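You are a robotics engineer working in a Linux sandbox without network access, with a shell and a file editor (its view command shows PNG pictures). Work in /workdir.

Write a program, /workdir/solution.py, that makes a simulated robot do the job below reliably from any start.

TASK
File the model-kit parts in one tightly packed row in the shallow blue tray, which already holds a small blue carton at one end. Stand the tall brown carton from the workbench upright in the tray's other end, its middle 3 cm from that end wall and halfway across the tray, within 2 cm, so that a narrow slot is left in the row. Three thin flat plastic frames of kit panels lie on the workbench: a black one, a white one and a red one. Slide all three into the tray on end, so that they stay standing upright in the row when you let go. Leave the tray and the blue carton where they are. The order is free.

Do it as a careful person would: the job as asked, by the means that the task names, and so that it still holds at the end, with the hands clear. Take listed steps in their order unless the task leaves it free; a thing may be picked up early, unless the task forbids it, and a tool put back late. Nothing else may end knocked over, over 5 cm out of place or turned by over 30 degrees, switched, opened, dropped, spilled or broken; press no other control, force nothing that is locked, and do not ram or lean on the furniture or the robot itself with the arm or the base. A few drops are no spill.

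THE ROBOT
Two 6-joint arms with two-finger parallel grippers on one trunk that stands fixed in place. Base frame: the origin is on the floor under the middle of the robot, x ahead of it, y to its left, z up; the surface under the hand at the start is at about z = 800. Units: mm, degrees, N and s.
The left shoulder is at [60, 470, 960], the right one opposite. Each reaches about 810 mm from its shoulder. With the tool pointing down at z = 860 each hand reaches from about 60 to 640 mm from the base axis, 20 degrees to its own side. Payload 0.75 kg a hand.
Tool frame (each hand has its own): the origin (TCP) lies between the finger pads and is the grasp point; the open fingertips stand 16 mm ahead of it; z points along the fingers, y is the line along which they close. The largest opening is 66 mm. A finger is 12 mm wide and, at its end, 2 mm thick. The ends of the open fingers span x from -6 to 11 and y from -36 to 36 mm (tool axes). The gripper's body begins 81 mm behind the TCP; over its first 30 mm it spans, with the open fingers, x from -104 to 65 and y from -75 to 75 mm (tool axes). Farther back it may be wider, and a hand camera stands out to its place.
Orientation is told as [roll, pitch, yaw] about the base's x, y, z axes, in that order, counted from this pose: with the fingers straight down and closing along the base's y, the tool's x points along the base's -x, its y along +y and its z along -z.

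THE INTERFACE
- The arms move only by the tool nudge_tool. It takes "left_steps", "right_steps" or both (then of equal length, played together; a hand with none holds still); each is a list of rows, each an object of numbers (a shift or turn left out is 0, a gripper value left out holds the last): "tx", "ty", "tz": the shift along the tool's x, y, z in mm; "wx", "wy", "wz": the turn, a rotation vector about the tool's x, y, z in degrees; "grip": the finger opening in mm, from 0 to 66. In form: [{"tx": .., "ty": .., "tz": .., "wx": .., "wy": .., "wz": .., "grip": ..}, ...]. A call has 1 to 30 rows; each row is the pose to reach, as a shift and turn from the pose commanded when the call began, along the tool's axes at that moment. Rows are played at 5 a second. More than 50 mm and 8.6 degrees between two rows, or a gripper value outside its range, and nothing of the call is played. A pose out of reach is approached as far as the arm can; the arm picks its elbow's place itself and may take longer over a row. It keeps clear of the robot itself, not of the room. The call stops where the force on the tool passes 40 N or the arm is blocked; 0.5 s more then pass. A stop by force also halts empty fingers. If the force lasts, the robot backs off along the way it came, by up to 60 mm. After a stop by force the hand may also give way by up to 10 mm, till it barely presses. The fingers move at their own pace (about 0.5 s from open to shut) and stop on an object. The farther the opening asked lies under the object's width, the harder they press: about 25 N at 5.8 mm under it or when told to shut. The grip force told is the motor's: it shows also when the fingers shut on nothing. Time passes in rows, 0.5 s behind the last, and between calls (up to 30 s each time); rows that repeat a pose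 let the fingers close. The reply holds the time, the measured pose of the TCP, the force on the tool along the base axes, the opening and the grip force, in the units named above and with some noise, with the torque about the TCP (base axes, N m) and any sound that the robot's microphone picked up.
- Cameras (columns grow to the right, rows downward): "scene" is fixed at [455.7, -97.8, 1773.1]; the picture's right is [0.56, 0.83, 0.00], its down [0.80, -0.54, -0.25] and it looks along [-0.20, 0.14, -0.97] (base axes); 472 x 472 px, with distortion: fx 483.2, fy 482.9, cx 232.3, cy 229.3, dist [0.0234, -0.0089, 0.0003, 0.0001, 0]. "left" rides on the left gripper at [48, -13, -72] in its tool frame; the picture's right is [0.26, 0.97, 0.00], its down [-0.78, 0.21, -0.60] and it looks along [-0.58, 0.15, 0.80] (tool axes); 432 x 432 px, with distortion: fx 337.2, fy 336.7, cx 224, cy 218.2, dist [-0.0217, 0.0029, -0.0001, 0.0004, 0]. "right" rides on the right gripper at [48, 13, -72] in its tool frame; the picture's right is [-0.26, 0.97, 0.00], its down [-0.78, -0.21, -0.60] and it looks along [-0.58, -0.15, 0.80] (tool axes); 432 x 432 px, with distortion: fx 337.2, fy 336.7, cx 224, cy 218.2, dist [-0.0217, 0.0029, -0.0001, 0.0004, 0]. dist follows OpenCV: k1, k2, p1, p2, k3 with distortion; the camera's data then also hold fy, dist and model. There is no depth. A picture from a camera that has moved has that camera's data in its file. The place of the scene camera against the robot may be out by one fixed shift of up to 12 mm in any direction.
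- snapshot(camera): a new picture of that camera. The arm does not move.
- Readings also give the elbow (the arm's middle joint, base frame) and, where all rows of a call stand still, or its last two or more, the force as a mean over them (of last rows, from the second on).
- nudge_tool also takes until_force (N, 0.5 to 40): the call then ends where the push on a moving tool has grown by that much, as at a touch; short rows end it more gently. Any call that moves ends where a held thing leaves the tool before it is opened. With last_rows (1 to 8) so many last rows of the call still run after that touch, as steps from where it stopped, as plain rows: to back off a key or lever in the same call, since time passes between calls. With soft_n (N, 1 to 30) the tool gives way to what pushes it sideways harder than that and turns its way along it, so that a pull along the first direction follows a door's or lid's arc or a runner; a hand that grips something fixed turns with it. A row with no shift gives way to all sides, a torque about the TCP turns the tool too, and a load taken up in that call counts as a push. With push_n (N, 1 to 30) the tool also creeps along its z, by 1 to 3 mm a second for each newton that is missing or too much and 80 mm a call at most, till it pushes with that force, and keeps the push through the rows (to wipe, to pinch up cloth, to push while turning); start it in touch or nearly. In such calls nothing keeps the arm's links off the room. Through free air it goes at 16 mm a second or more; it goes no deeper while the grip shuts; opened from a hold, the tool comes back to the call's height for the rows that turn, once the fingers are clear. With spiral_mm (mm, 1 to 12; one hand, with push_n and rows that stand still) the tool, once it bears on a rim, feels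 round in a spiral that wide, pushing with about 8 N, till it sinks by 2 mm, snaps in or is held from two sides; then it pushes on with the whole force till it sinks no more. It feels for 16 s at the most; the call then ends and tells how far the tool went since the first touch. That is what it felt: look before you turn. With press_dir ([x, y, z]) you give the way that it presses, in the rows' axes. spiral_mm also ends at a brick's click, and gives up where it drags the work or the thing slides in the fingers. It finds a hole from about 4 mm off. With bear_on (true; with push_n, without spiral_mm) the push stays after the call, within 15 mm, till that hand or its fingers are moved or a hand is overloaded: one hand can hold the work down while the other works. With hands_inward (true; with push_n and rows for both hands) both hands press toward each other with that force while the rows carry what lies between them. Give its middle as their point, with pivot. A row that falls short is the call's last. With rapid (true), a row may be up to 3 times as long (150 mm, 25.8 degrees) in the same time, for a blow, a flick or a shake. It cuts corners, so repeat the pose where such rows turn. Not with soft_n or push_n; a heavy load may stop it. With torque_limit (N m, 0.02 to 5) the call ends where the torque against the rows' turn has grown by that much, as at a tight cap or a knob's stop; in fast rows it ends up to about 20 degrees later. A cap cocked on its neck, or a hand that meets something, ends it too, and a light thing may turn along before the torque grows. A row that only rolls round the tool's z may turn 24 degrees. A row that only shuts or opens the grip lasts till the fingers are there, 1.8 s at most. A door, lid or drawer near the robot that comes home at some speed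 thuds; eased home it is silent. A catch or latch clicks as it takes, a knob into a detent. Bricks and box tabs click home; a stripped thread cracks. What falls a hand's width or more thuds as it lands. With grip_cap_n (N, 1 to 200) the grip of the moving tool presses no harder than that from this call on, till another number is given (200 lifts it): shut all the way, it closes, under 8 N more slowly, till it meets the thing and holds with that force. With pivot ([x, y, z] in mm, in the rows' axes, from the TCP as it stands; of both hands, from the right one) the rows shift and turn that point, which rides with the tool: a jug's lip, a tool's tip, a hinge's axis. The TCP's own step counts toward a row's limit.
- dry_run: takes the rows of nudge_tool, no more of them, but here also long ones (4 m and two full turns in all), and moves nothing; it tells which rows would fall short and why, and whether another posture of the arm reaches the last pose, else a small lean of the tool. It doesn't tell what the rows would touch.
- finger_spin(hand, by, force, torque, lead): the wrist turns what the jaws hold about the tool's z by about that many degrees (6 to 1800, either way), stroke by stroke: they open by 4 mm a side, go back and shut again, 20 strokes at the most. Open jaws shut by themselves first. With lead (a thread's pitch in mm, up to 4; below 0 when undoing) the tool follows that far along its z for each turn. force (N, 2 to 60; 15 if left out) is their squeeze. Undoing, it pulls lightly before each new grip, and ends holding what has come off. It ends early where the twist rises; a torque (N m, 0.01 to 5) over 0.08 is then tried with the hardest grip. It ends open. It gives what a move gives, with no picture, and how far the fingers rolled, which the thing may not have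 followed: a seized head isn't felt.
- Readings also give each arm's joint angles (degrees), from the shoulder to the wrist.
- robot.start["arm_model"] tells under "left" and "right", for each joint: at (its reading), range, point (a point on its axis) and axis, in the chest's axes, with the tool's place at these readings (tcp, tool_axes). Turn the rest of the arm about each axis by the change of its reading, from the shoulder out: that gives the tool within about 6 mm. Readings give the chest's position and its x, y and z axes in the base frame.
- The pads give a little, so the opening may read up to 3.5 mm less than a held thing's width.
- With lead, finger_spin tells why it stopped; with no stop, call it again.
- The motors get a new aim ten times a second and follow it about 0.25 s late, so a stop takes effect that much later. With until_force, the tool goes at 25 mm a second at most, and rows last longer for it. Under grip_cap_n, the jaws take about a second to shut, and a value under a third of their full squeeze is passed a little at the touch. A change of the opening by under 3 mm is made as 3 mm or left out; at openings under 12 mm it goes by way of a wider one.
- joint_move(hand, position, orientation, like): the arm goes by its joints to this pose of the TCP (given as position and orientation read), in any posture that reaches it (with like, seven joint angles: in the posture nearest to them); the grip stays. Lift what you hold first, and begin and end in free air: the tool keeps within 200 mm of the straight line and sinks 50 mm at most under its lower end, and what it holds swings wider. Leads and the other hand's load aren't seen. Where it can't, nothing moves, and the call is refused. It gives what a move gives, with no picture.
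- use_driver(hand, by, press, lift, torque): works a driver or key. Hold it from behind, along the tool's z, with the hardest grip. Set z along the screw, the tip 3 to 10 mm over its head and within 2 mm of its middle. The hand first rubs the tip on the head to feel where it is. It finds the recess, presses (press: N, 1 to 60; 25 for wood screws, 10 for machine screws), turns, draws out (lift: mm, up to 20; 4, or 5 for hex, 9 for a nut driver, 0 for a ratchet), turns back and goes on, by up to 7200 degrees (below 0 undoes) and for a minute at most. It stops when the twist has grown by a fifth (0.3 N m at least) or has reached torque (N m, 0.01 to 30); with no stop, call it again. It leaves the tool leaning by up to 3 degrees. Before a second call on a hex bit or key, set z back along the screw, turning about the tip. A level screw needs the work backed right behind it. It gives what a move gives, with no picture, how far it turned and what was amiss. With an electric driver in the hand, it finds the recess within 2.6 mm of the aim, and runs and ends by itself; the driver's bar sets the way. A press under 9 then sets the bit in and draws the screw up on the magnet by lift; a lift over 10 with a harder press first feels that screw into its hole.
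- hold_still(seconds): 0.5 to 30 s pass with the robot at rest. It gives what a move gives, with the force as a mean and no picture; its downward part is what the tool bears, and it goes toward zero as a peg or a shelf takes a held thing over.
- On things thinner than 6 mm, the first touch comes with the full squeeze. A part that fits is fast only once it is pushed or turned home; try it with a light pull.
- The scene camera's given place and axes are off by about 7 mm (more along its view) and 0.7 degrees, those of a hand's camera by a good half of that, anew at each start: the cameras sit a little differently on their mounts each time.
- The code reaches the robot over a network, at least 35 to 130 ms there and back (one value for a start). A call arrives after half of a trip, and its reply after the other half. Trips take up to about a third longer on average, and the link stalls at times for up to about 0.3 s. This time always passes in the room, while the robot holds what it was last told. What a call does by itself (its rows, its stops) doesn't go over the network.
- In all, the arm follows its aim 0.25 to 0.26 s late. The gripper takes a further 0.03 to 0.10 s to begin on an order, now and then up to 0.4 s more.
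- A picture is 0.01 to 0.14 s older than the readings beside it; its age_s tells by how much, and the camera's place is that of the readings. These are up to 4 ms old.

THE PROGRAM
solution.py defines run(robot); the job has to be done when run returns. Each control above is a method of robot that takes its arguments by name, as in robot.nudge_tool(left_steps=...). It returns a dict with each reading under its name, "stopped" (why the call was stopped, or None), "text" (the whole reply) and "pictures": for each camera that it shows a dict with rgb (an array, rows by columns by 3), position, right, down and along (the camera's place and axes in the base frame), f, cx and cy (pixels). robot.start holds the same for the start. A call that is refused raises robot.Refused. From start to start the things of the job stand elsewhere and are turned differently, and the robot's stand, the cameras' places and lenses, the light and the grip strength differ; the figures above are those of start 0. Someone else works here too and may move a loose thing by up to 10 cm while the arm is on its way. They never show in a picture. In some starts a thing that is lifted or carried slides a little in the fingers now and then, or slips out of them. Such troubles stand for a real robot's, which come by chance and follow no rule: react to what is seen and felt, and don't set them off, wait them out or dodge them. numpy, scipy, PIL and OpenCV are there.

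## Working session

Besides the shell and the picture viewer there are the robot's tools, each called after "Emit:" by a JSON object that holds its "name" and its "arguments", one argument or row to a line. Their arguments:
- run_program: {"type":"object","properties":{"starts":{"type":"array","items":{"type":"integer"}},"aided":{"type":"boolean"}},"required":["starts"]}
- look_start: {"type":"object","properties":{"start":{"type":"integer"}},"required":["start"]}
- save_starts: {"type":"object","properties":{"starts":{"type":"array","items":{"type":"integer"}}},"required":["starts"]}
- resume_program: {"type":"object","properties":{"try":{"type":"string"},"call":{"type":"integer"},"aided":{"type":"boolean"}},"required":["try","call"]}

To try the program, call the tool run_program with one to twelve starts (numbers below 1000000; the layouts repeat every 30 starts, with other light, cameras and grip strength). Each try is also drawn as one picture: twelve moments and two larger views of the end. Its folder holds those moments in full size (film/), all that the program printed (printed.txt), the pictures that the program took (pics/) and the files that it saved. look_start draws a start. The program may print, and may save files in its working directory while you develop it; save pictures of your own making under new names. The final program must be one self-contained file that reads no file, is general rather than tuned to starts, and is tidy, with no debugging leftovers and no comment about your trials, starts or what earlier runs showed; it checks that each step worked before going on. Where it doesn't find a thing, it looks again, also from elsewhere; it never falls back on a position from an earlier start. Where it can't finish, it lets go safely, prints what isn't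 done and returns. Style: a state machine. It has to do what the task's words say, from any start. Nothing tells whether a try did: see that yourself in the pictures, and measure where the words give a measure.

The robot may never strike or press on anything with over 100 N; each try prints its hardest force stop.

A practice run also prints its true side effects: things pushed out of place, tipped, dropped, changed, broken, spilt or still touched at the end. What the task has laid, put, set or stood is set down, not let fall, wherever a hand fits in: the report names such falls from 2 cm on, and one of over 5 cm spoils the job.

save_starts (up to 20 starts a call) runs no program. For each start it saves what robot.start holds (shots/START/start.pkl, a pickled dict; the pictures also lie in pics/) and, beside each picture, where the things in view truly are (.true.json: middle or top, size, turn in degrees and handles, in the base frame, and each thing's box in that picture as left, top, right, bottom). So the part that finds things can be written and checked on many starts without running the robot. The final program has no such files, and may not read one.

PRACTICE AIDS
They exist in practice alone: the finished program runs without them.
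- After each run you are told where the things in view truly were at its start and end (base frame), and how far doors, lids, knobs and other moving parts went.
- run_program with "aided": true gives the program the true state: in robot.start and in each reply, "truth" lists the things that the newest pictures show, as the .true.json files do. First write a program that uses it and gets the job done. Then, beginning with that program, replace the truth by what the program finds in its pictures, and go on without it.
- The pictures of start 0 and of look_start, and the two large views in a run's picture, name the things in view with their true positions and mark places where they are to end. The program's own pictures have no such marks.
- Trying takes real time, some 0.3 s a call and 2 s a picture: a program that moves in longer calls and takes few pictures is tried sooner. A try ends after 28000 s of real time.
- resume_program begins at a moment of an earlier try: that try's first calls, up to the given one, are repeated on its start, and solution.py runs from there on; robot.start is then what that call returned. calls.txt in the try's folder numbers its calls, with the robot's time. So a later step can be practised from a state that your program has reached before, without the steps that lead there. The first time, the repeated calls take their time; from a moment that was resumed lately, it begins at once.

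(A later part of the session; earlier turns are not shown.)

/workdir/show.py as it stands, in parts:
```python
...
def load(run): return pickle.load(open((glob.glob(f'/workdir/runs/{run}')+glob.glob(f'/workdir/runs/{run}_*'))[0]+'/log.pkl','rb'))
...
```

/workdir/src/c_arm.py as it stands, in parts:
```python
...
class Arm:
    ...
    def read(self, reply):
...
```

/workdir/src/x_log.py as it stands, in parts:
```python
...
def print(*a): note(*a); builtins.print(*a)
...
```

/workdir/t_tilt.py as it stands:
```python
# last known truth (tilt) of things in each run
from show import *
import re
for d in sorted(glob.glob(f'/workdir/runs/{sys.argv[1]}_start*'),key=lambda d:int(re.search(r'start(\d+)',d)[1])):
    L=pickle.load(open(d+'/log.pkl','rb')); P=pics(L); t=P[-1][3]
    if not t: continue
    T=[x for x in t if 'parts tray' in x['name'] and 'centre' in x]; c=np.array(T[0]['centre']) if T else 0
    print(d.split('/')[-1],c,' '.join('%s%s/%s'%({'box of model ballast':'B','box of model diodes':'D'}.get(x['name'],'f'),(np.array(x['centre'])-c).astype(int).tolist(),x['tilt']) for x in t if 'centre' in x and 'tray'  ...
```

Emit:
{"name": "run_program", "arguments": {
  "starts": [84,86,88,96,97,98,99,200,201,202,203,204],
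  "aided": true
}}

```text
start 84: the program ran to its end; ended at 533 s after 382 calls; force stops 0; side effects: none; picture: runs/034_start84/film.png
truly, at the start (base frame, mm): box of model ballast middle [295.0, 248.0, 845.0], turned 0.0 degrees; parts tray top [400.0, 0.0, 804.0], turned -90.0 degrees; sprue of kit panels middle [307.0, -164.0, 801.0], turned -80.0 degrees; helping-hands stand middle [650.0, 86.0, 851.0], turned -92.0 degrees; sprue of kit panels middle [380.0, 111.0, 801.0], turned 90.0 degrees; sprue of kit panels middle [385.0, 289.0, 801.0], turned 93.0 degrees; box of model diodes middle [400.0, -30.0, 839.0], turned -90.0 degrees; parts tray middle [400.0, 0.0, 812.0], turned -90.0 degrees; small craft mat middle [554.0, -72.0, 803.0], turned -90.0 degrees; magnifier middle [569.0, 84.0, 856.0], turned to -0.2 degrees (shut -5.0, open 95.0); clip wing nut middle [647.0, 37.0, 895.0], turned to 0.0 degrees (shut -180.0, open 90.0); clip arm middle [664.0, 26.0, 921.0], turned to -0.0 degrees (shut -60.0, open 60.0); notched model roof middle [570.0, 350.0, 810.0], turned -84.0 degrees; blue strip lead middle [654.0, -38.0, 846.0]; yellow strip lead middle [665.0, -101.0, 881.0]; wired light strip middle [676.0, 18.0, 947.0], turned -97.0 degrees
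truly, at the end (base frame, mm): box of model ballast middle [404.0, 36.0, 849.0], turned -1.0 degrees; sprue of kit panels middle [404.0, 9.0, 849.0], turned 179.0 degrees; helping-hands stand middle [650.0, 86.0, 851.0], turned -92.0 degrees; sprue of kit panels middle [406.0, 0.0, 849.0], turned -1.0 degrees; sprue of kit panels middle [404.0, 6.0, 849.0], turned -1.0 degrees; model wall panel middle [410.0, -700.0, 801.0], turned -90.0 degrees; sponge middle [290.0, -780.0, 816.0]; model entrance steps middle [530.0, 510.0, 806.0], turned -86.0 degrees; wire spool middle [609.0, -679.0, 815.0], turned 60.0 degrees; model platform panel middle [410.0, -860.0, 801.0], turned -90.0 degrees; art brush middle [500.0, -820.0, 805.0], turned -92.0 degrees; soldering iron middle [702.0, 535.0, 842.0], turned -90.0 degrees; green circuit board middle [625.0, 452.0, 801.0], turned -98.0 degrees; art brush middle [530.0, -820.0, 805.0], turned -87.0 degrees; notched model roof middle [570.0, 350.0, 810.0], turned -84.0 degrees
truly, parts that move: magnifier turns from -5 (shut) to 95 (open) degrees: -0.2 at the start, -0.2 to -0.2 on the way, -0.2 at the end; clip wing nut turns from -180 (shut) to 90 (open) degrees: 0 at the start, 0 to 0 on the way, 0 at the end; clip arm turns from -60 (shut) to 60 (open) degrees: -0 at the start, -0 to -0 on the way, -0 at the end; crocodile clip turns from 0 (shut) to 26 (open) degrees: -0.1 at the start, -0.1 to -0.1 on the way, -0.1 at the end; pliers handle turns from 0 (shut) to 50 (open) degrees: 34 at the start, 34 to 34 on the way, 34 at the end; spare clamp pin turns from -50 (shut) to 50 (open) degrees: -0 at the start, -0 to -0 on the way, -0 at the end; spare-clamp wing nut turns from -180 (shut) to 90 (open) degrees: -0 at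 the start, -0 to -0 on the way, -0 at the end; stand cross bar turns from -60 (shut) to 60 (open) degrees: -0 at the start, -0 to -0 on the way, -0 at the end
The row is complete.

start 86: the program ran to its end; ended at 521 s after 367 calls; force stops 0; side effects: none; picture: runs/034_start86/film.png
truly, at the start (base frame, mm): box of model ballast middle [394.0, 188.0, 845.0], turned 0.0 degrees; parts tray top [400.0, -50.0, 804.0], turned -90.0 degrees; sprue of kit panels middle [263.0, -292.0, 801.0], turned -57.0 degrees; helping-hands stand middle [650.0, 36.0, 851.0], turned -91.0 degrees; sprue of kit panels middle [283.0, 174.0, 801.0], turned -34.0 degrees; sprue of kit panels middle [309.0, 271.0, 801.0], turned -77.0 degrees; box of model diodes middle [400.0, -80.0, 839.0], turned -90.0 degrees; parts tray middle [400.0, -50.0, 812.0], turned -90.0 degrees; notched model roof middle [570.0, 300.0, 810.0], turned -84.0 degrees; magnifier middle [569.0, 35.0, 856.0], turned to -0.2 degrees (shut -5.0, open 95.0); small craft mat middle [554.0, -122.0, 803.0], turned -90.0 degrees; model entrance steps middle [530.0, 460.0, 806.0], turned -86.0 degrees; clip wing nut middle [647.0, -13.0, 895.0], turned to 0.0 degrees (shut -180.0, open 90.0); clip arm middle [664.0, -24.0, 921.0], turned to -0.0 degrees (shut -60.0, open 60.0); wired light strip middle [676.0, -32.0, 947.0], turned -97.0 degrees; green circuit board middle [625.0, 402.0, 801.0], turned -98.0 degrees
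truly, at the end (base frame, mm): box of model ballast middle [404.0, -14.0, 849.0], turned -1.0 degrees; sprue of kit panels middle [405.0, -44.0, 849.0], turned 179.0 degrees; helping-hands stand middle [650.0, 36.0, 851.0], turned -91.0 degrees; sprue of kit panels middle [402.0, -40.0, 849.0], turned 179.0 degrees; sprue of kit panels middle [405.0, -48.0, 849.0], turned 179.0 degrees; model wall panel middle [410.0, -750.0, 801.0], turned -90.0 degrees; model entrance steps middle [530.0, 460.0, 806.0], turned -86.0 degrees; sponge middle [290.0, -830.0, 816.0]; wire spool middle [609.0, -729.0, 815.0], turned 60.0 degrees; soldering iron middle [702.0, 485.0, 842.0], turned -90.0 degrees
truly, parts that move: magnifier turns from -5 (shut) to 95 (open) degrees: -0.2 at the start, -0.2 to -0.2 on the way, -0.2 at the end; clip wing nut turns from -180 (shut) to 90 (open) degrees: 0 at the start, 0 to 0 on the way, 0 at the end; clip arm turns from -60 (shut) to 60 (open) degrees: -0 at the start, -0 to -0 on the way, -0 at the end; crocodile clip turns from 0 (shut) to 26 (open) degrees: -0.1 at the start, -0.1 to -0.1 on the way, -0.1 at the end; stand cross bar turns from -60 (shut) to 60 (open) degrees: -0 at the start, -0 to -0 on the way, -0 at the end; pliers handle turns from 0 (shut) to 50 (open) degrees: 34 at the start, 34 to 34 on the way, 34 at the end; magnifier wing nut turns from -180 (shut) to 90 (open) degrees: 0 at the start, 0 to 0 on the way, 0 at the end; spare clamp pin turns from -50 (shut) to 50 (open) degrees: -0 at the start, -0 to -0 on the way, -0 at the end
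The row is complete.

start 88: the program ran to its end; ended at 660 s after 443 calls; force stops 0; side effects: none; picture: runs/034_start88/film.png
truly, at the start (base frame, mm): box of model ballast middle [447.0, 163.0, 845.0], turned 0.0 degrees; parts tray top [400.0, -50.0, 804.0], turned -90.0 degrees; sprue of kit panels middle [302.0, -341.0, 801.0], turned 87.0 degrees; helping-hands stand middle [650.0, 36.0, 851.0], turned -92.0 degrees; sprue of kit panels middle [296.0, 215.0, 801.0], turned -158.0 degrees; sprue of kit panels middle [263.0, 357.0, 801.0], turned -87.0 degrees; box of model diodes middle [400.0, -80.0, 839.0], turned -90.0 degrees; parts tray middle [400.0, -50.0, 812.0], turned -90.0 degrees; small craft mat middle [554.0, -122.0, 803.0], turned -90.0 degrees; magnifier middle [569.0, 34.0, 856.0], turned to -0.2 degrees (shut -5.0, open 95.0); notched model roof middle [570.0, 300.0, 810.0], turned -84.0 degrees; clip wing nut middle [647.0, -13.0, 895.0], turned to 0.0 degrees (shut -180.0, open 90.0); spare clamp pin middle [629.0, 119.0, 851.0], turned to -0.0 degrees (shut -50.0, open 50.0); spare-clamp wing nut middle [639.0, 119.0, 863.0], turned to -0.0 degrees (shut -180.0, open 90.0); clip arm middle [664.0, -24.0, 921.0], turned to -0.0 degrees (shut -60.0, open 60.0); yellow strip lead middle [664.0, -151.0, 881.0]
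truly, at the end (base frame, mm): box of model ballast middle [404.0, -13.0, 849.0], turned 0.0 degrees; sprue of kit panels middle [403.0, -40.0, 849.0], turned -180.0 degrees; helping-hands stand middle [650.0, 36.0, 851.0], turned -92.0 degrees; sprue of kit panels middle [402.0, -43.0, 849.0], turned -180.0 degrees; sprue of kit panels middle [401.0, -49.0, 849.0], turned 180.0 degrees; model wall panel middle [410.0, -750.0, 801.0], turned -90.0 degrees; model entrance steps middle [530.0, 460.0, 806.0], turned -86.0 degrees; sponge middle [290.0, -830.0, 816.0]; wire spool middle [608.0, -729.0, 815.0], turned 60.0 degrees; soldering iron middle [702.0, 485.0, 842.0], turned -90.0 degrees
truly, parts that move: magnifier turns from -5 (shut) to 95 (open) degrees: -0.2 at the start, -0.2 to -0.2 on the way, -0.2 at the end; clip wing nut turns from -180 (shut) to 90 (open) degrees: 0 at the start, 0 to 0 on the way, 0 at the end; spare clamp pin turns from -50 (shut) to 50 (open) degrees: -0 at the start, -0 to -0 on the way, -0 at the end; spare-clamp wing nut turns from -180 (shut) to 90 (open) degrees: -0 at the start, -0 to -0 on the way, -0 at the end; clip arm turns from -60 (shut) to 60 (open) degrees: -0 at the start, -0 to -0 on the way, -0 at the end; crocodile clip turns from 0 (shut) to 26 (open) degrees: -0.1 at the start, -0.1 to -0.1 on the way, -0.1 at the end; stand cross bar turns from -60 (shut) to 60 (open) degrees: -0 at the start, -0 to -0 on the way, -0 at the end; pliers handle turns from 0 (shut) to 50 (open) degrees: 34 at the start, 34 to 34 on the way, 34 at the end
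APPROACH: the left camera does not show the white one where it was
LAY_DOWN: stopped in row 15 (left hand): the held thing left the tool
The row is complete.

start 96: the program ran to its end; ended at 587 s after 389 calls; force stops 0; side effects: none; picture: runs/034_start96/film.png
truly, at the start (base frame, mm): box of model ballast middle [448.0, 107.0, 845.0], turned 0.0 degrees; parts tray top [400.0, -50.0, 804.0], turned -90.0 degrees; sprue of kit panels middle [237.0, -154.0, 801.0], turned -167.0 degrees; helping-hands stand middle [650.0, 36.0, 851.0], turned -91.0 degrees; sprue of kit panels middle [264.0, 125.0, 801.0], turned 128.0 degrees; sprue of kit panels middle [277.0, 272.0, 801.0], turned 82.0 degrees; box of model diodes middle [400.0, -80.0, 839.0], turned -90.0 degrees; parts tray middle [400.0, -50.0, 812.0], turned -90.0 degrees; magnifier middle [569.0, 35.0, 856.0], turned to -0.2 degrees (shut -5.0, open 95.0); small craft mat middle [554.0, -122.0, 803.0], turned -90.0 degrees; magnifier wing nut middle [625.0, 31.0, 886.0], turned to 0.0 degrees (shut -180.0, open 90.0); clip wing nut middle [647.0, -13.0, 895.0], turned to 0.0 degrees (shut -180.0, open 90.0); clip arm middle [664.0, -24.0, 921.0], turned to -0.0 degrees (shut -60.0, open 60.0); wired light strip middle [676.0, -32.0, 947.0], turned -97.0 degrees; stand cross bar middle [650.0, 47.0, 876.0], turned to -0.0 degrees (shut -60.0, open 60.0); spare clamp pin middle [629.0, 119.0, 851.0], turned to -0.0 degrees (shut -50.0, open 50.0)
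truly, at the end (base frame, mm): box of model ballast middle [402.0, -13.0, 849.0], turned 0.0 degrees; sprue of kit panels middle [404.0, -40.0, 849.0], turned 0.0 degrees; helping-hands stand middle [650.0, 36.0, 851.0], turned -91.0 degrees; sprue of kit panels middle [406.0, -43.0, 849.0], turned 0.0 degrees; sprue of kit panels middle [407.0, -46.0, 849.0], turned -1.0 degrees; model wall panel middle [410.0, -750.0, 801.0], turned -90.0 degrees; model entrance steps middle [530.0, 460.0, 806.0], turned -86.0 degrees; sponge middle [290.0, -830.0, 816.0]; wire spool middle [609.0, -729.0, 815.0], turned 60.0 degrees
truly, parts that move: magnifier turns from -5 (shut) to 95 (open) degrees: -0.2 at the start, -0.2 to -0.2 on the way, -0.2 at the end; magnifier wing nut turns from -180 (shut) to 90 (open) degrees: 0 at the start, 0 to 0 on the way, 0 at the end; clip wing nut turns from -180 (shut) to 90 (open) degrees: 0 at the start, 0 to 0 on the way, 0 at the end; clip arm turns from -60 (shut) to 60 (open) degrees: -0 at the start, -0 to -0 on the way, -0 at the end; stand cross bar turns from -60 (shut) to 60 (open) degrees: -0 at the start, -0 to -0 on the way, -0 at the end; spare clamp pin turns from -50 (shut) to 50 (open) degrees: -0 at the start, -0 to -0 on the way, -0 at the end; pliers handle turns from 0 (shut) to 50 (open) degrees: 34 at the start, 34 to 34 on the way, 34 at the end; spare-clamp wing nut turns from -180 (shut) to 90 (open) degrees: -0 at the start, -0 to -0 on the way, -0 at the end
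GRASP: stopped in row 6 (left hand): the held thing left the tool
APPROACH: the right camera does not show the black one where it was
The row is complete.

start 97: the program ran to its end; ended at 517 s after 351 calls; force stops 0; side effects: none; picture: runs/034_start97/film.png
truly, at the start (base frame, mm): box of model ballast middle [416.0, 204.0, 845.0], turned 0.0 degrees; parts tray top [500.0, -50.0, 804.0], turned -90.0 degrees; sprue of kit panels middle [445.0, -188.0, 801.0], turned -121.0 degrees; helping-hands stand middle [750.0, 36.0, 851.0], turned -92.0 degrees; sprue of kit panels middle [397.0, 7.0, 801.0], turned 6.0 degrees; sprue of kit panels middle [334.0, 144.0, 801.0], turned -5.0 degrees; box of model diodes middle [500.0, -80.0, 839.0], turned -90.0 degrees; parts tray middle [500.0, -50.0, 812.0], turned -90.0 degrees
truly, at the end (base frame, mm): box of model ballast middle [503.0, -12.0, 849.0], turned 0.0 degrees; sprue of kit panels middle [506.0, -42.0, 849.0], turned 0.0 degrees; helping-hands stand middle [750.0, 36.0, 851.0], turned -92.0 degrees; sprue of kit panels middle [505.0, -46.0, 849.0], turned 0.0 degrees; sprue of kit panels middle [504.0, -39.0, 849.0], turned 180.0 degrees; sponge middle [390.0, -830.0, 816.0]; model wall panel middle [510.0, -750.0, 801.0], turned -90.0 degrees; model entrance steps middle [630.0, 460.0, 806.0], turned -86.0 degrees
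truly, parts that move: magnifier turns from -5 (shut) to 95 (open) degrees: -0.2 at the start, -0.2 to -0.2 on the way, -0.2 at the end; spare clamp pin turns from -50 (shut) to 50 (open) degrees: -0 at the start, -0 to -0 on the way, -0 at the end; spare-clamp wing nut turns from -180 (shut) to 90 (open) degrees: -0 at the start, -0 to -0 on the way, -0 at the end; magnifier wing nut turns from -180 (shut) to 90 (open) degrees: 0 at the start, 0 to 0 on the way, 0 at the end; stand cross bar turns from -60 (shut) to 60 (open) degrees: -0 at the start, -0 to -0 on the way, -0 at the end; bar wing nut turns from -180 (shut) to 90 (open) degrees: -0 at the start, -0 to -0 on the way, -0 at the end; clip wing nut turns from -180 (shut) to 90 (open) degrees: 0 at the start, 0 to 0 on the way, 0 at the end; clip arm turns from -60 (shut) to 60 (open) degrees: -0 at the start, -0 to -0 on the way, -0 at the end
APPROACH: the right camera does not show the black one where it was
The row is complete.

start 98: the program ran to its end; ended at 605 s after 405 calls; force stops 0; side effects: none; picture: runs/034_start98/film.png
truly, at the start (base frame, mm): box of model ballast middle [420.0, 159.0, 845.0], turned 0.0 degrees; parts tray top [400.0, -50.0, 804.0], turned -90.0 degrees; sprue of kit panels middle [407.0, -262.0, 801.0], turned 144.0 degrees; helping-hands stand middle [650.0, 36.0, 851.0], turned -92.0 degrees; sprue of kit panels middle [256.0, 149.0, 801.0], turned 42.0 degrees; sprue of kit panels middle [355.0, 237.0, 801.0], turned -21.0 degrees; box of model diodes middle [400.0, -80.0, 839.0], turned -90.0 degrees; parts tray middle [400.0, -50.0, 812.0], turned -90.0 degrees; magnifier middle [569.0, 34.0, 856.0], turned to -0.2 degrees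 (shut -5.0, open 95.0); small craft mat middle [554.0, -122.0, 803.0], turned -90.0 degrees; magnifier wing nut middle [625.0, 30.0, 886.0], turned to 0.0 degrees (shut -180.0, open 90.0); spare clamp pin middle [629.0, 119.0, 851.0], turned to -0.0 degrees (shut -50.0, open 50.0); notched model roof middle [570.0, 300.0, 810.0], turned -84.0 degrees; spare-clamp wing nut middle [639.0, 119.0, 863.0], turned to -0.0 degrees (shut -180.0, open 90.0); clip wing nut middle [647.0, -13.0, 895.0], turned to 0.0 degrees (shut -180.0, open 90.0); clip arm middle [664.0, -24.0, 921.0], turned to -0.0 degrees (shut -60.0, open 60.0)
truly, at the end (base frame, mm): box of model ballast middle [404.0, -14.0, 849.0], turned 0.0 degrees; sprue of kit panels middle [399.0, -41.0, 849.0], turned 0.0 degrees; helping-hands stand middle [650.0, 36.0, 851.0], turned -92.0 degrees; sprue of kit panels middle [401.0, -44.0, 849.0], turned 0.0 degrees; sprue of kit panels middle [400.0, -49.0, 849.0], turned 180.0 degrees; model wall panel middle [410.0, -750.0, 801.0], turned -90.0 degrees; model entrance steps middle [530.0, 460.0, 806.0], turned -86.0 degrees; wire spool middle [530.0, 716.0, 815.0], turned 10.0 degrees; sponge middle [290.0, -830.0, 816.0]; cotton rag middle [353.0, 828.0, 801.0], its own corners [[246.0, 925.0, 801.0], [254.0, 727.0, 801.0], [453.0, 735.0, 801.0], [445.0, 932.0, 801.0]], 100% lying open; wire spool middle [542.0, 780.0, 815.0], turned -90.0 degrees; wire spool middle [608.0, -729.0, 815.0], turned 60.0 degrees; soldering iron middle [702.0, 485.0, 842.0], turned -90.0 degrees
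truly, parts that move: magnifier turns from -5 (shut) to 95 (open) degrees: -0.2 at the start, -0.2 to -0.2 on the way, -0.2 at the end; magnifier wing nut turns from -180 (shut) to 90 (open) degrees: 0 at the start, 0 to 0 on the way, 0 at the end; spare clamp pin turns from -50 (shut) to 50 (open) degrees: -0 at the start, -0 to -0 on the way, -0 at the end; spare-clamp wing nut turns from -180 (shut) to 90 (open) degrees: -0 at the start, -0 to -0 on the way, -0 at the end; clip wing nut turns from -180 (shut) to 90 (open) degrees: 0 at the start, 0 to 0 on the way, 0 at the end; clip arm turns from -60 (shut) to 60 (open) degrees: -0 at the start, -0 to -0 on the way, -0 at the end; stand cross bar turns from -60 (shut) to 60 (open) degrees: -0 at the start, -0 to -0 on the way, -0 at the end; bar wing nut turns from -180 (shut) to 90 (open) degrees: -0 at the start, -0 to -0 on the way, -0 at the end
OFFER_FRAME: stopped in row 7 (right hand): the held thing left the tool
APPROACH: the right camera does not show the white one where it was
The row is complete.

start 99: the program ran to its end; ended at 562 s after 375 calls; force stops 0; side effects: none; picture: runs/034_start99/film.png
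truly, at the start (base frame, mm): box of model ballast middle [459.0, 51.0, 845.0], turned 0.0 degrees; parts tray top [450.0, -100.0, 804.0], turned -90.0 degrees; sprue of kit panels middle [443.0, -300.0, 801.0], turned -132.0 degrees; helping-hands stand middle [700.0, -14.0, 851.0], turned -92.0 degrees; sprue of kit panels middle [357.0, 48.0, 801.0], turned 15.0 degrees; sprue of kit panels middle [400.0, 194.0, 801.0], turned 143.0 degrees; box of model diodes middle [450.0, -130.0, 839.0], turned -90.0 degrees; parts tray middle [450.0, -100.0, 812.0], turned -90.0 degrees; magnifier middle [619.0, -16.0, 856.0], turned to -0.2 degrees (shut -5.0, open 95.0); small craft mat middle [604.0, -172.0, 803.0], turned -90.0 degrees; magnifier wing nut middle [675.0, -20.0, 886.0], turned to 0.0 degrees (shut -180.0, open 90.0); spare clamp pin middle [679.0, 69.0, 851.0], turned to -0.0 degrees (shut -50.0, open 50.0); spare-clamp wing nut middle [689.0, 69.0, 863.0], turned to -0.0 degrees (shut -180.0, open 90.0); notched model roof middle [620.0, 250.0, 810.0], turned -84.0 degrees; stand cross bar middle [700.0, -3.0, 876.0], turned to -0.0 degrees (shut -60.0, open 60.0); bar wing nut middle [713.0, 4.0, 879.0], turned to -0.0 degrees (shut -180.0, open 90.0)
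truly, at the end (base frame, mm): box of model ballast middle [452.0, -61.0, 849.0], turned 0.0 degrees; sprue of kit panels middle [452.0, -88.0, 849.0], turned 0.0 degrees; helping-hands stand middle [700.0, -14.0, 851.0], turned -92.0 degrees; sprue of kit panels middle [451.0, -91.0, 849.0], turned 0.0 degrees; sprue of kit panels middle [451.0, -95.0, 849.0], turned 0.0 degrees; model wall panel middle [460.0, -800.0, 801.0], turned -90.0 degrees; sponge middle [340.0, -880.0, 816.0]; model entrance steps middle [580.0, 410.0, 806.0], turned -86.0 degrees
truly, parts that move: magnifier turns from -5 (shut) to 95 (open) degrees: -0.2 at the start, -0.2 to -0.2 on the way, -0.2 at the end; magnifier wing nut turns from -180 (shut) to 90 (open) degrees: 0 at the start, 0 to 0 on the way, 0 at the end; spare clamp pin turns from -50 (shut) to 50 (open) degrees: -0 at the start, -0 to -0 on the way, -0 at the end; spare-clamp wing nut turns from -180 (shut) to 90 (open) degrees: -0 at the start, -0 to -0 on the way, -0 at the end; stand cross bar turns from -60 (shut) to 60 (open) degrees: -0 at the start, -0 to -0 on the way, -0 at the end; bar wing nut turns from -180 (shut) to 90 (open) degrees: -0 at the start, -0 to -0 on the way, -0 at the end; clip wing nut turns from -180 (shut) to 90 (open) degrees: 0 at the start, 0 to 0 on the way, 0 at the end; clip arm turns from -60 (shut) to 60 (open) degrees: -0 at the start, -0 to -0 on the way, -0 at the end
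APPROACH: the left camera does not show the brown one where it was
The row is complete.

start 200: the program ran to its end; ended at 492 s after 342 calls; force stops 0; side effects: none; picture: runs/034_start200/film.png
truly, at the start (base frame, mm): box of model ballast middle [415.0, 83.0, 845.0], turned 0.0 degrees; parts tray top [400.0, -50.0, 804.0], turned -90.0 degrees; sprue of kit panels middle [414.0, -204.0, 801.0], turned 64.0 degrees; helping-hands stand middle [650.0, 36.0, 851.0], turned -91.0 degrees; sprue of kit panels middle [285.0, 94.0, 801.0], turned 147.0 degrees; sprue of kit panels middle [348.0, 261.0, 801.0], turned 170.0 degrees; box of model diodes middle [400.0, -80.0, 839.0], turned -90.0 degrees; parts tray middle [400.0, -50.0, 812.0], turned -90.0 degrees; magnifier middle [569.0, 35.0, 856.0], turned to -0.2 degrees (shut -5.0, open 95.0); magnifier wing nut middle [625.0, 31.0, 886.0], turned to 0.0 degrees (shut -180.0, open 90.0); spare clamp pin middle [629.0, 119.0, 851.0], turned to -0.0 degrees (shut -50.0, open 50.0); spare-clamp wing nut middle [639.0, 119.0, 863.0], turned to -0.0 degrees (shut -180.0, open 90.0); notched model roof middle [570.0, 300.0, 810.0], turned -84.0 degrees; small craft mat middle [554.0, -122.0, 803.0], turned -90.0 degrees; stand cross bar middle [650.0, 47.0, 876.0], turned to -0.0 degrees (shut -60.0, open 60.0); bar wing nut middle [663.0, 54.0, 879.0], turned to -0.0 degrees (shut -180.0, open 90.0)
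truly, at the end (base frame, mm): box of model ballast middle [404.0, -12.0, 849.0], turned 0.0 degrees; parts tray top [401.0, -49.0, 804.0], turned -90.0 degrees; sprue of kit panels middle [404.0, -39.0, 849.0], turned -180.0 degrees; helping-hands stand middle [650.0, 36.0, 851.0], turned -91.0 degrees; sprue of kit panels middle [403.0, -42.0, 849.0], turned 0.0 degrees; sprue of kit panels middle [403.0, -46.0, 849.0], turned 0.0 degrees; model wall panel middle [410.0, -750.0, 801.0], turned -90.0 degrees; model entrance steps middle [530.0, 460.0, 806.0], turned -86.0 degrees; sponge middle [290.0, -830.0, 816.0]; cotton rag middle [353.0, 828.0, 801.0], its own corners [[246.0, 925.0, 801.0], [254.0, 727.0, 801.0], [453.0, 735.0, 801.0], [445.0, 932.0, 801.0]], 100% lying open; wire spool middle [609.0, -729.0, 815.0], turned 60.0 degrees
truly, parts that move: magnifier turns from -5 (shut) to 95 (open) degrees: -0.2 at the start, -0.2 to -0.2 on the way, -0.2 at the end; magnifier wing nut turns from -180 (shut) to 90 (open) degrees: 0 at the start, 0 to 0 on the way, 0 at the end; spare clamp pin turns from -50 (shut) to 50 (open) degrees: -0 at the start, -0 to -0 on the way, -0 at the end; spare-clamp wing nut turns from -180 (shut) to 90 (open) degrees: -0 at the start, -0 to -0 on the way, -0 at the end; stand cross bar turns from -60 (shut) to 60 (open) degrees: -0 at the start, -0 to -0 on the way, -0 at the end; bar wing nut turns from -180 (shut) to 90 (open) degrees: -0 at the start, -0 to -0 on the way, -0 at the end; clip wing nut turns from -180 (shut) to 90 (open) degrees: 0 at the start, 0 to 0 on the way, 0 at the end; clip arm turns from -60 (shut) to 60 (open) degrees: -0 at the start, -0 to -0 on the way, -0 at the end
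The row is complete.

start 201: the program ran to its end; ended at 549 s after 374 calls; force stops 0; side effects: none; picture: runs/034_start201/film.png
truly, at the start (base frame, mm): box of model ballast middle [368.0, 122.0, 845.0], turned 0.0 degrees; parts tray top [400.0, 0.0, 804.0], turned -90.0 degrees; sprue of kit panels middle [264.0, -284.0, 801.0], turned -28.0 degrees; helping-hands stand middle [650.0, 86.0, 851.0], turned -91.0 degrees; sprue of kit panels middle [259.0, 137.0, 801.0], turned -130.0 degrees; sprue of kit panels middle [394.0, 255.0, 801.0], turned 53.0 degrees; box of model diodes middle [400.0, -30.0, 839.0], turned -90.0 degrees; parts tray middle [400.0, 0.0, 812.0], turned -90.0 degrees; small craft mat middle [554.0, -72.0, 803.0], turned -90.0 degrees; magnifier middle [569.0, 85.0, 856.0], turned to -0.2 degrees (shut -5.0, open 95.0); yellow strip lead middle [665.0, -101.0, 881.0]; clip wing nut middle [647.0, 37.0, 895.0], turned to 0.0 degrees (shut -180.0, open 90.0); clip arm middle [664.0, 26.0, 921.0], turned to -0.0 degrees (shut -60.0, open 60.0); wired light strip middle [676.0, 18.0, 947.0], turned -97.0 degrees; magnifier wing nut middle [625.0, 81.0, 886.0], turned to 0.0 degrees (shut -180.0, open 90.0); crocodile clip middle [674.0, 24.0, 927.0], turned to -0.1 degrees (shut 0.0, open 26.0)
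truly, at the end (base frame, mm): box of model ballast middle [402.0, 36.0, 849.0], turned 0.0 degrees; sprue of kit panels middle [404.0, 9.0, 849.0], turned 180.0 degrees; helping-hands stand middle [650.0, 86.0, 851.0], turned -91.0 degrees; sprue of kit panels middle [403.0, 6.0, 849.0], turned 180.0 degrees; sprue of kit panels middle [403.0, 2.0, 849.0], turned -1.0 degrees; model wall panel middle [410.0, -700.0, 801.0], turned -90.0 degrees; sponge middle [290.0, -780.0, 816.0]; wire spool middle [609.0, -679.0, 815.0], turned 60.0 degrees; model platform panel middle [410.0, -860.0, 801.0], turned -90.0 degrees; art brush middle [500.0, -820.0, 805.0], turned -92.0 degrees; notched model roof middle [570.0, 350.0, 810.0], turned -84.0 degrees; art brush middle [530.0, -820.0, 805.0], turned -87.0 degrees
truly, parts that move: magnifier turns from -5 (shut) to 95 (open) degrees: -0.2 at the start, -0.2 to -0.2 on the way, -0.2 at the end; clip wing nut turns from -180 (shut) to 90 (open) degrees: 0 at the start, 0 to 0 on the way, 0 at the end; clip arm turns from -60 (shut) to 60 (open) degrees: -0 at the start, -0 to -0 on the way, -0 at the end; magnifier wing nut turns from -180 (shut) to 90 (open) degrees: 0 at the start, 0 to 0 on the way, 0 at the end; crocodile clip turns from 0 (shut) to 26 (open) degrees: -0.1 at the start, -0.1 to -0.1 on the way, -0.1 at the end; spare clamp pin turns from -50 (shut) to 50 (open) degrees: -0 at the start, -0 to -0 on the way, -0 at the end; spare-clamp wing nut turns from -180 (shut) to 90 (open) degrees: -0 at the start, -0 to -0 on the way, -0 at the end; stand cross bar turns from -60 (shut) to 60 (open) degrees: -0 at the start, -0 to -0 on the way, -0 at the end
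APPROACH: the right camera does not show the black one where it was
The row is complete.

start 202: the program ran to its end; ended at 635 s after 420 calls; force stops 0; side effects: none; picture: runs/034_start202/film.png
truly, at the start (base frame, mm): box of model ballast middle [418.0, 92.0, 845.0], turned 0.0 degrees; parts tray top [400.0, -50.0, 804.0], turned -90.0 degrees; sprue of kit panels middle [310.0, -232.0, 801.0], turned 149.0 degrees; helping-hands stand middle [650.0, 36.0, 851.0], turned -91.0 degrees; sprue of kit panels middle [283.0, 22.0, 801.0], turned 28.0 degrees; sprue of kit panels middle [261.0, 197.0, 801.0], turned -37.0 degrees; box of model diodes middle [400.0, -80.0, 839.0], turned -90.0 degrees; parts tray middle [400.0, -50.0, 812.0], turned -90.0 degrees; magnifier middle [569.0, 35.0, 856.0], turned to -0.2 degrees (shut -5.0, open 95.0); small craft mat middle [554.0, -122.0, 803.0], turned -90.0 degrees; magnifier wing nut middle [625.0, 31.0, 886.0], turned to 0.0 degrees (shut -180.0, open 90.0); spare clamp pin middle [629.0, 119.0, 851.0], turned to -0.0 degrees (shut -50.0, open 50.0); spare-clamp wing nut middle [639.0, 119.0, 863.0], turned to -0.0 degrees (shut -180.0, open 90.0); clip wing nut middle [647.0, -13.0, 895.0], turned to 0.0 degrees (shut -180.0, open 90.0); stand cross bar middle [650.0, 47.0, 876.0], turned to -0.0 degrees (shut -60.0, open 60.0); clip arm middle [664.0, -24.0, 921.0], turned to -0.0 degrees (shut -60.0, open 60.0)
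truly, at the end (base frame, mm): box of model ballast middle [403.0, -14.0, 849.0], turned -1.0 degrees; parts tray top [402.0, -50.0, 804.0], turned -91.0 degrees; sprue of kit panels middle [401.0, -40.0, 849.0], turned 179.0 degrees; helping-hands stand middle [650.0, 36.0, 851.0], turned -91.0 degrees; sprue of kit panels middle [402.0, -47.0, 849.0], turned -1.0 degrees; sprue of kit panels middle [401.0, -43.0, 849.0], turned -1.0 degrees; model wall panel middle [410.0, -750.0, 801.0], turned -90.0 degrees; model entrance steps middle [530.0, 460.0, 806.0], turned -86.0 degrees; wire spool middle [530.0, 717.0, 815.0], turned 10.0 degrees; sponge middle [290.0, -830.0, 816.0]; cotton rag middle [353.0, 828.0, 801.0], its own corners [[246.0, 925.0, 801.0], [254.0, 727.0, 801.0], [453.0, 735.0, 801.0], [445.0, 932.0, 801.0]], 100% lying open; wire spool middle [542.0, 780.0, 815.0], turned -90.0 degrees; wire spool middle [609.0, -729.0, 815.0], turned 60.0 degrees; soldering iron middle [702.0, 485.0, 842.0], turned -90.0 degrees
truly, parts that move: magnifier turns from -5 (shut) to 95 (open) degrees: -0.2 at the start, -0.2 to -0.2 on the way, -0.2 at the end; magnifier wing nut turns from -180 (shut) to 90 (open) degrees: 0 at the start, 0 to 0 on the way, 0 at the end; spare clamp pin turns from -50 (shut) to 50 (open) degrees: -0 at the start, -0 to -0 on the way, -0 at the end; spare-clamp wing nut turns from -180 (shut) to 90 (open) degrees: -0 at the start, -0 to -0 on the way, -0 at the end; clip wing nut turns from -180 (shut) to 90 (open) degrees: 0 at the start, 0 to 0 on the way, 0 at the end; stand cross bar turns from -60 (shut) to 60 (open) degrees: -0 at the start, -0 to -0 on the way, -0 at the end; clip arm turns from -60 (shut) to 60 (open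) degrees: -0 at the start, -0 to -0 on the way, -0 at the end; crocodile clip turns from 0 (shut) to 26 (open) degrees: -0.1 at the start, -0.1 to -0.1 on the way, -0.1 at the end
APPROACH: the left camera does not show the brown one where it was
The row is complete.

start 203: the program ran to its end; ended at 539 s after 374 calls; force stops 0; side effects: none; picture: runs/034_start203/film.png
truly, at the start (base frame, mm): box of model ballast middle [403.0, 198.0, 845.0], turned 0.0 degrees; parts tray top [400.0, -100.0, 804.0], turned -90.0 degrees; sprue of kit panels middle [376.0, -288.0, 801.0], turned -24.0 degrees; helping-hands stand middle [650.0, -14.0, 851.0], turned -91.0 degrees; sprue of kit panels middle [265.0, 72.0, 801.0], turned 104.0 degrees; sprue of kit panels middle [269.0, 237.0, 801.0], turned 94.0 degrees; box of model diodes middle [400.0, -130.0, 839.0], turned -90.0 degrees; parts tray middle [400.0, -100.0, 812.0], turned -90.0 degrees; notched model roof middle [570.0, 250.0, 810.0], turned -84.0 degrees; magnifier middle [569.0, -15.0, 856.0], turned to -0.2 degrees (shut -5.0, open 95.0); small craft mat middle [554.0, -172.0, 803.0], turned -90.0 degrees; spare clamp pin middle [629.0, 69.0, 851.0], turned to -0.0 degrees (shut -50.0, open 50.0); spare-clamp wing nut middle [639.0, 69.0, 863.0], turned to -0.0 degrees (shut -180.0, open 90.0); magnifier wing nut middle [625.0, -19.0, 886.0], turned to 0.0 degrees (shut -180.0, open 90.0); clip wing nut middle [647.0, -63.0, 895.0], turned to 0.0 degrees (shut -180.0, open 90.0); clip arm middle [664.0, -74.0, 921.0], turned to -0.0 degrees (shut -60.0, open 60.0)
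truly, at the end (base frame, mm): box of model ballast middle [403.0, -62.0, 849.0], turned 0.0 degrees; sprue of kit panels middle [405.0, -88.0, 849.0], turned 180.0 degrees; helping-hands stand middle [650.0, -14.0, 851.0], turned -91.0 degrees; sprue of kit panels middle [404.0, -91.0, 849.0], turned 0.0 degrees; sprue of kit panels middle [404.0, -97.0, 849.0], turned -1.0 degrees; model wall panel middle [410.0, -800.0, 801.0], turned -90.0 degrees; model entrance steps middle [530.0, 410.0, 806.0], turned -86.0 degrees; sponge middle [290.0, -880.0, 816.0]
truly, parts that move: magnifier turns from -5 (shut) to 95 (open) degrees: -0.2 at the start, -0.2 to -0.2 on the way, -0.2 at the end; spare clamp pin turns from -50 (shut) to 50 (open) degrees: -0 at the start, -0 to -0 on the way, -0 at the end; spare-clamp wing nut turns from -180 (shut) to 90 (open) degrees: -0 at the start, -0 to -0 on the way, -0 at the end; magnifier wing nut turns from -180 (shut) to 90 (open) degrees: 0 at the start, 0 to 0 on the way, 0 at the end; clip wing nut turns from -180 (shut) to 90 (open) degrees: 0 at the start, 0 to 0 on the way, 0 at the end; clip arm turns from -60 (shut) to 60 (open) degrees: -0 at the start, -0 to -0 on the way, -0 at the end; crocodile clip turns from 0 (shut) to 26 (open) degrees: -0.1 at the start, -0.1 to -0.1 on the way, -0.1 at the end; pliers handle turns from 0 (shut) to 50 (open) degrees: 34 at the start, 34 to 34 on the way, 34 at the end
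APPROACH: the left camera does not show the brown one where it was
The row is complete.

start 204: the program ran to its end; ended at 572 s after 399 calls; force stops 0; side effects: none; picture: runs/034_start204/film.png
truly, at the start (base frame, mm): box of model ballast middle [295.0, 248.0, 845.0], turned 0.0 degrees; sprue of kit panels middle [307.0, -164.0, 801.0], turned -80.0 degrees; helping-hands stand middle [650.0, 86.0, 851.0], turned -92.0 degrees; sprue of kit panels middle [380.0, 111.0, 801.0], turned 90.0 degrees; sprue of kit panels middle [385.0, 289.0, 801.0], turned 93.0 degrees; box of model diodes middle [400.0, -30.0, 839.0], turned -90.0 degrees; parts tray middle [400.0, 0.0, 812.0], turned -90.0 degrees; small craft mat middle [554.0, -72.0, 803.0], turned -90.0 degrees; magnifier middle [569.0, 84.0, 856.0], turned to -0.2 degrees (shut -5.0, open 95.0); clip wing nut middle [647.0, 37.0, 895.0], turned to 0.0 degrees (shut -180.0, open 90.0); clip arm middle [664.0, 26.0, 921.0], turned to -0.0 degrees (shut -60.0, open 60.0); wired light strip middle [676.0, 18.0, 947.0], turned -97.0 degrees; crocodile clip middle [674.0, 23.0, 927.0], turned to -0.1 degrees (shut 0.0, open 26.0); yellow strip lead middle [665.0, -101.0, 881.0]; blue strip lead middle [654.0, -38.0, 846.0]; stand cross bar middle [650.0, 97.0, 876.0], turned to -0.0 degrees (shut -60.0, open 60.0)
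truly, at the end (base frame, mm): box of model ballast middle [402.0, 35.0, 849.0], turned 0.0 degrees; sprue of kit panels middle [403.0, 9.0, 849.0], turned 180.0 degrees; helping-hands stand middle [650.0, 86.0, 851.0], turned -92.0 degrees; sprue of kit panels middle [405.0, 1.0, 849.0], turned 0.0 degrees; sprue of kit panels middle [403.0, 6.0, 849.0], turned 0.0 degrees; model wall panel middle [410.0, -700.0, 801.0], turned -90.0 degrees; sponge middle [290.0, -780.0, 816.0]; wire spool middle [609.0, -679.0, 815.0], turned 60.0 degrees; model platform panel middle [410.0, -860.0, 801.0], turned -90.0 degrees; art brush middle [500.0, -820.0, 805.0], turned -92.0 degrees; soldering iron middle [702.0, 535.0, 842.0], turned -90.0 degrees; green circuit board middle [625.0, 452.0, 801.0], turned -98.0 degrees; art brush middle [530.0, -820.0, 805.0], turned -87.0 degrees
truly, parts that move: magnifier turns from -5 (shut) to 95 (open) degrees: -0.2 at the start, -0.2 to -0.2 on the way, -0.2 at the end; clip wing nut turns from -180 (shut) to 90 (open) degrees: 0 at the start, 0 to 0 on the way, 0 at the end; clip arm turns from -60 (shut) to 60 (open) degrees: -0 at the start, -0 to -0 on the way, -0 at the end; crocodile clip turns from 0 (shut) to 26 (open) degrees: -0.1 at the start, -0.1 to -0.1 on the way, -0.1 at the end; stand cross bar turns from -60 (shut) to 60 (open) degrees: -0 at the start, -0 to -0 on the way, -0 at the end; spare clamp pin turns from -50 (shut) to 50 (open) degrees: -0 at the start, -0 to -0 on the way, -0 at the end; spare-clamp wing nut turns from -180 (shut) to 90 (open) degrees: -0 at the start, -0 to -0 on the way, -0 at the end; bar wing nut turns from -180 (shut) to 90 (open) degrees: -0 at the start, -0 to -0 on the way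, -0 at the end
APPROACH: the left camera does not show the brown one where it was
The row is complete.
```

```bash
cd /workdir && python3 t_tilt.py 034 | cut -c1-200; mkdir -p keep/src034 && cp src/*.py keep/src034/
cat > t_unused.py <<'E'
import ast,re,sys,collections
s=open(sys.argv[1]).read(); t=ast.parse(s)
st=collections.Counter(); ld=collections.Counter()
for n in ast.walk(t):
    if isinstance(n,ast.Name): (st if isinstance(n.ctx,ast.Store) else ld)[n.id]+=1
    if isinstance(n,ast.Attribute): (st if isinstance(n.ctx,ast.Store) else ld)[n.attr]+=1
    if isinstance(n,(ast.FunctionDef,ast.ClassDef)): st[n.name]+=1
    if isinstance(n,ast.alias): st[n.asname or n.name]+=1
print('unused',[k for k in st if not ld[k]])
for f in ast.walk(t):
    if isinstance(f,ast.FunctionDef):
        names=[n for n in ast.walk(f) if isinstance(n,ast.Name)]
        l={n.id for n in names if isinstance(n.ctx,ast.Load)}
        u={n.id for n in names if isinstance(n.ctx,ast.Store)}|{a.arg for a in f.args.args}
        if u-l-{'_','self'}: print(f.name,u-l-{'_','self'})
print('long',[i+1 for i,l in enumerate(s.split('\n')) if len(l)>120])
E
cat src/[a-w]_*.py | grep -v "note(" > /tmp/f.py; python3 t_unused.py /tmp/f.py; grep -n "\.spread\|level=\|likely_shifts\|camera=None\|View(" /tmp/f.py
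```

```text
034_start84 0 B[404,36,849]/0 f[404,9,849]/90 f[406,0,849]/90 f[404,6,849]/90
034_start86 0 B[404,-14,849]/0 f[405,-44,849]/90 f[402,-40,849]/90 f[405,-48,849]/90
034_start88 0 B[404,-13,849]/0 f[403,-40,849]/90 f[402,-43,849]/90 f[401,-49,849]/89
034_start96 0 B[402,-13,849]/0 f[404,-40,849]/90 f[406,-43,849]/90 f[407,-46,849]/90
034_start97 0 B[503,-12,849]/0 f[506,-42,849]/90 f[505,-46,849]/90 f[504,-39,849]/90
034_start98 0 B[404,-14,849]/0 f[399,-41,849]/90 f[401,-44,849]/90 f[400,-49,849]/90
034_start99 0 B[452,-61,849]/0 f[452,-88,849]/90 f[451,-91,849]/90 f[451,-95,849]/90
034_start200 0 B[404,-12,849]/0 f[404,-39,849]/90 f[403,-42,849]/90 f[403,-46,849]/90
034_start201 0 B[402,36,849]/0 f[404,9,849]/90 f[403,6,849]/90 f[403,2,849]/90
034_start202 0 B[403,-14,849]/0 f[401,-40,849]/90 f[402,-47,849]/90 f[401,-43,849]/90
034_start203 0 B[403,-62,849]/0 f[405,-88,849]/90 f[404,-91,849]/90 f[404,-97,849]/90
034_start204 0 B[402,35,849]/0 f[403,9,849]/90 f[405,1,849]/88 f[403,6,849]/90
unused ['__init__', '__lt__', 'survey', 'search', 'inspect', 'plan', 'approach', 'lay_down', 'right_carton', 'stand_carton', 'release_carton', 'offer_frame', 'aim_frame', 'slide_frame', 'close_row', 'release_frame', 'recover', '_', 'turned']
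watch_foot {'turned'}
long []
200:        self.T, self.edges, self.colour, self.spread = T, edges, colour, spread
210:    def __init__(self, picture, camera=None):
329:        starts = [start for _, start in self.likely_shifts(shape, colour, guess, sigma, others, 4)]
400:    def likely_shifts(self, shape, colour, guess, sigma, others, count, level=0):
441:    view = View(picture)
730:        view = View(picture, self.tool @ self.mount)
997:        view = self.scene = View(self.robot.snapshot(camera="scene")["pictures"]["scene"])
```

```bash
cd /workdir && cat > t_slips.py <<'E'
from show import *
import os
n=0; ev=[]
for r in sorted(glob.glob('runs/01[5-9]_*')+glob.glob('runs/02[0-2]_*')+glob.glob('runs/03[3-9]_*')+glob.glob('runs/0[4-9]*_*')):
    if not os.path.exists(r+'/log.pkl'): continue
    L=load(os.path.basename(r)); n+=1; st=None; tg=None; held=None; name=None
    for e in L:
        if e[0]=='note' and e[1].startswith('STATE'): st=e[1].split()[1]
        if e[0]=='note' and e[1].startswith('step '): name=e[1].split()[1]
        if e[0]=='call' and e[1] in('nudge_tool','hold_still'):
            k=[x for x in e[2] if 'steps' in x]
            if k and 'grip' in e[2][k[0]][0]:
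                h=k[0][:-6]
                if e[2][k[0]][0]['grip']==0:
                    if not held: tg=e[3]['time']
                    held=h
                else: held=None
            elif held and (e[3][held+'_finger_gap']<46 or 'left the tool' in (e[3]['stopped'] or '')):
                ev.append((round(e[3]['time']-tg),st,name,os.path.basename(r),[round(x) for x in e[3][held+'_position']])); held=None
print(n,'runs'); print(*sorted(ev),sep='\n')
E
python3 t_slips.py
```

```text
103 runs
(1, 'RECOVER', 'brown', '022_start82', [382, 70, 872])
(1, 'RECOVER', 'brown', '022_start82', [382, 71, 873])
(1, 'RECOVER', 'brown', '022_start82', [383, 72, 873])
(1, 'RECOVER', 'brown', '022_start82', [399, 138, 883])
(1, 'RECOVER', 'brown', '022_start82', [420, 71, 869])
(2, 'GRASP', 'black', '015_start9', [470, -330, 842])
(2, 'GRASP', 'black', '021_start64', [270, -25, 851])
(2, 'GRASP', 'brown', '018_start26', [396, 200, 922])
(2, 'GRASP', 'brown', '019_start51', [367, 115, 926])
(2, 'GRASP', 'brown', '021_start70', [305, 224, 922])
(2, 'GRASP', 'brown', '033_start92', [411, 167, 922])
(2, 'GRASP', 'red', '016_start15', [286, 143, 842])
(2, 'GRASP', 'red', '016_start15', [287, 141, 839])
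(2, 'GRASP', 'red', '017_start18', [396, 139, 843])
(2, 'GRASP', 'red', '017_start23', [289, 132, 850])
(2, 'GRASP', 'red', '022_start77', [326, 116, 847])
(2, 'GRASP', 'red', '022_start78', [308, 110, 844])
(2, 'GRASP', 'white', '015_start8', [254, 157, 840])
(2, 'GRASP', 'white', '017_start18', [270, 10, 846])
(3, 'GRASP', 'black', '018_start4', [300, -5, 847])
(3, 'GRASP', 'brown', '020_start56', [396, 195, 924])
(3, 'GRASP', 'brown', '021_start64', [434, 341, 920])
(3, 'GRASP', 'brown', '033_start84', [304, 246, 924])
(3, 'GRASP', 'brown', '034_start96', [440, 102, 924])
(3, 'GRASP', 'red', '021_start61', [286, 151, 851])
(3, 'GRASP', 'white', '019_start41', [283, 29, 844])
(3, 'GRASP', 'white', '021_start62', [263, 23, 840])
(4, 'STAND_CARTON', 'brown', '015_start8', [425, 73, 962])
(4, 'STAND_CARTON', 'brown', '016_start8', [422, 35, 959])
(4, 'STAND_CARTON', 'brown', '022_start82', [402, -2, 936])
(5, 'GRASP', 'black', '021_start61', [332, -262, 840])
(6, 'OFFER_FRAME', 'black', '017_start17', [449, -269, 882])
(6, 'OFFER_FRAME', 'black', '018_start4', [272, -33, 884])
(6, 'OFFER_FRAME', 'black', '020_start52', [371, -236, 854])
(6, 'OFFER_FRAME', 'black', '021_start70', [324, -185, 885])
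(6, 'OFFER_FRAME', 'white', '015_start9', [327, 32, 964])
(6, 'OFFER_FRAME', 'white', '018_start4', [299, 114, 891])
(6, 'OFFER_FRAME', 'white', '034_start98', [330, 70, 923])
(7, 'OFFER_FRAME', 'black', '020_start56', [325, -291, 872])
(7, 'OFFER_FRAME', 'red', '020_start46', [344, 103, 940])
(7, 'OFFER_FRAME', 'white', '018_start0', [302, 93, 997])
(7, 'OFFER_FRAME', 'white', '018_start26', [328, 90, 951])
(8, 'LAY_DOWN', 'red', '034_start88', [288, 214, 859])
(8, 'OFFER_FRAME', 'black', '017_start17', [446, -267, 902])
(8, 'OFFER_FRAME', 'black', '020_start52', [387, -234, 889])
(11, 'LAY_DOWN', 'brown', '033_start84', [302, 252, 914])
(17, 'AIM_FRAME', 'white', '019_start47', [408, -115, 972])
(17, 'LAY_DOWN', 'red', '033_start93', [330, 162, 821])
(21, 'LAY_DOWN', 'white', '021_start63', [286, 163, 825])
(25, 'AIM_FRAME', 'white', '017_start18', [450, -112, 969])
(34, 'SLIDE_FRAME', 'red', '019_start42', [462, -69, 942])
(46, 'SLIDE_FRAME', 'black', '033_start94', [402, -13, 924])
(106, 'SLIDE_FRAME', 'red', '015_start8', [411, -89, 897])
```

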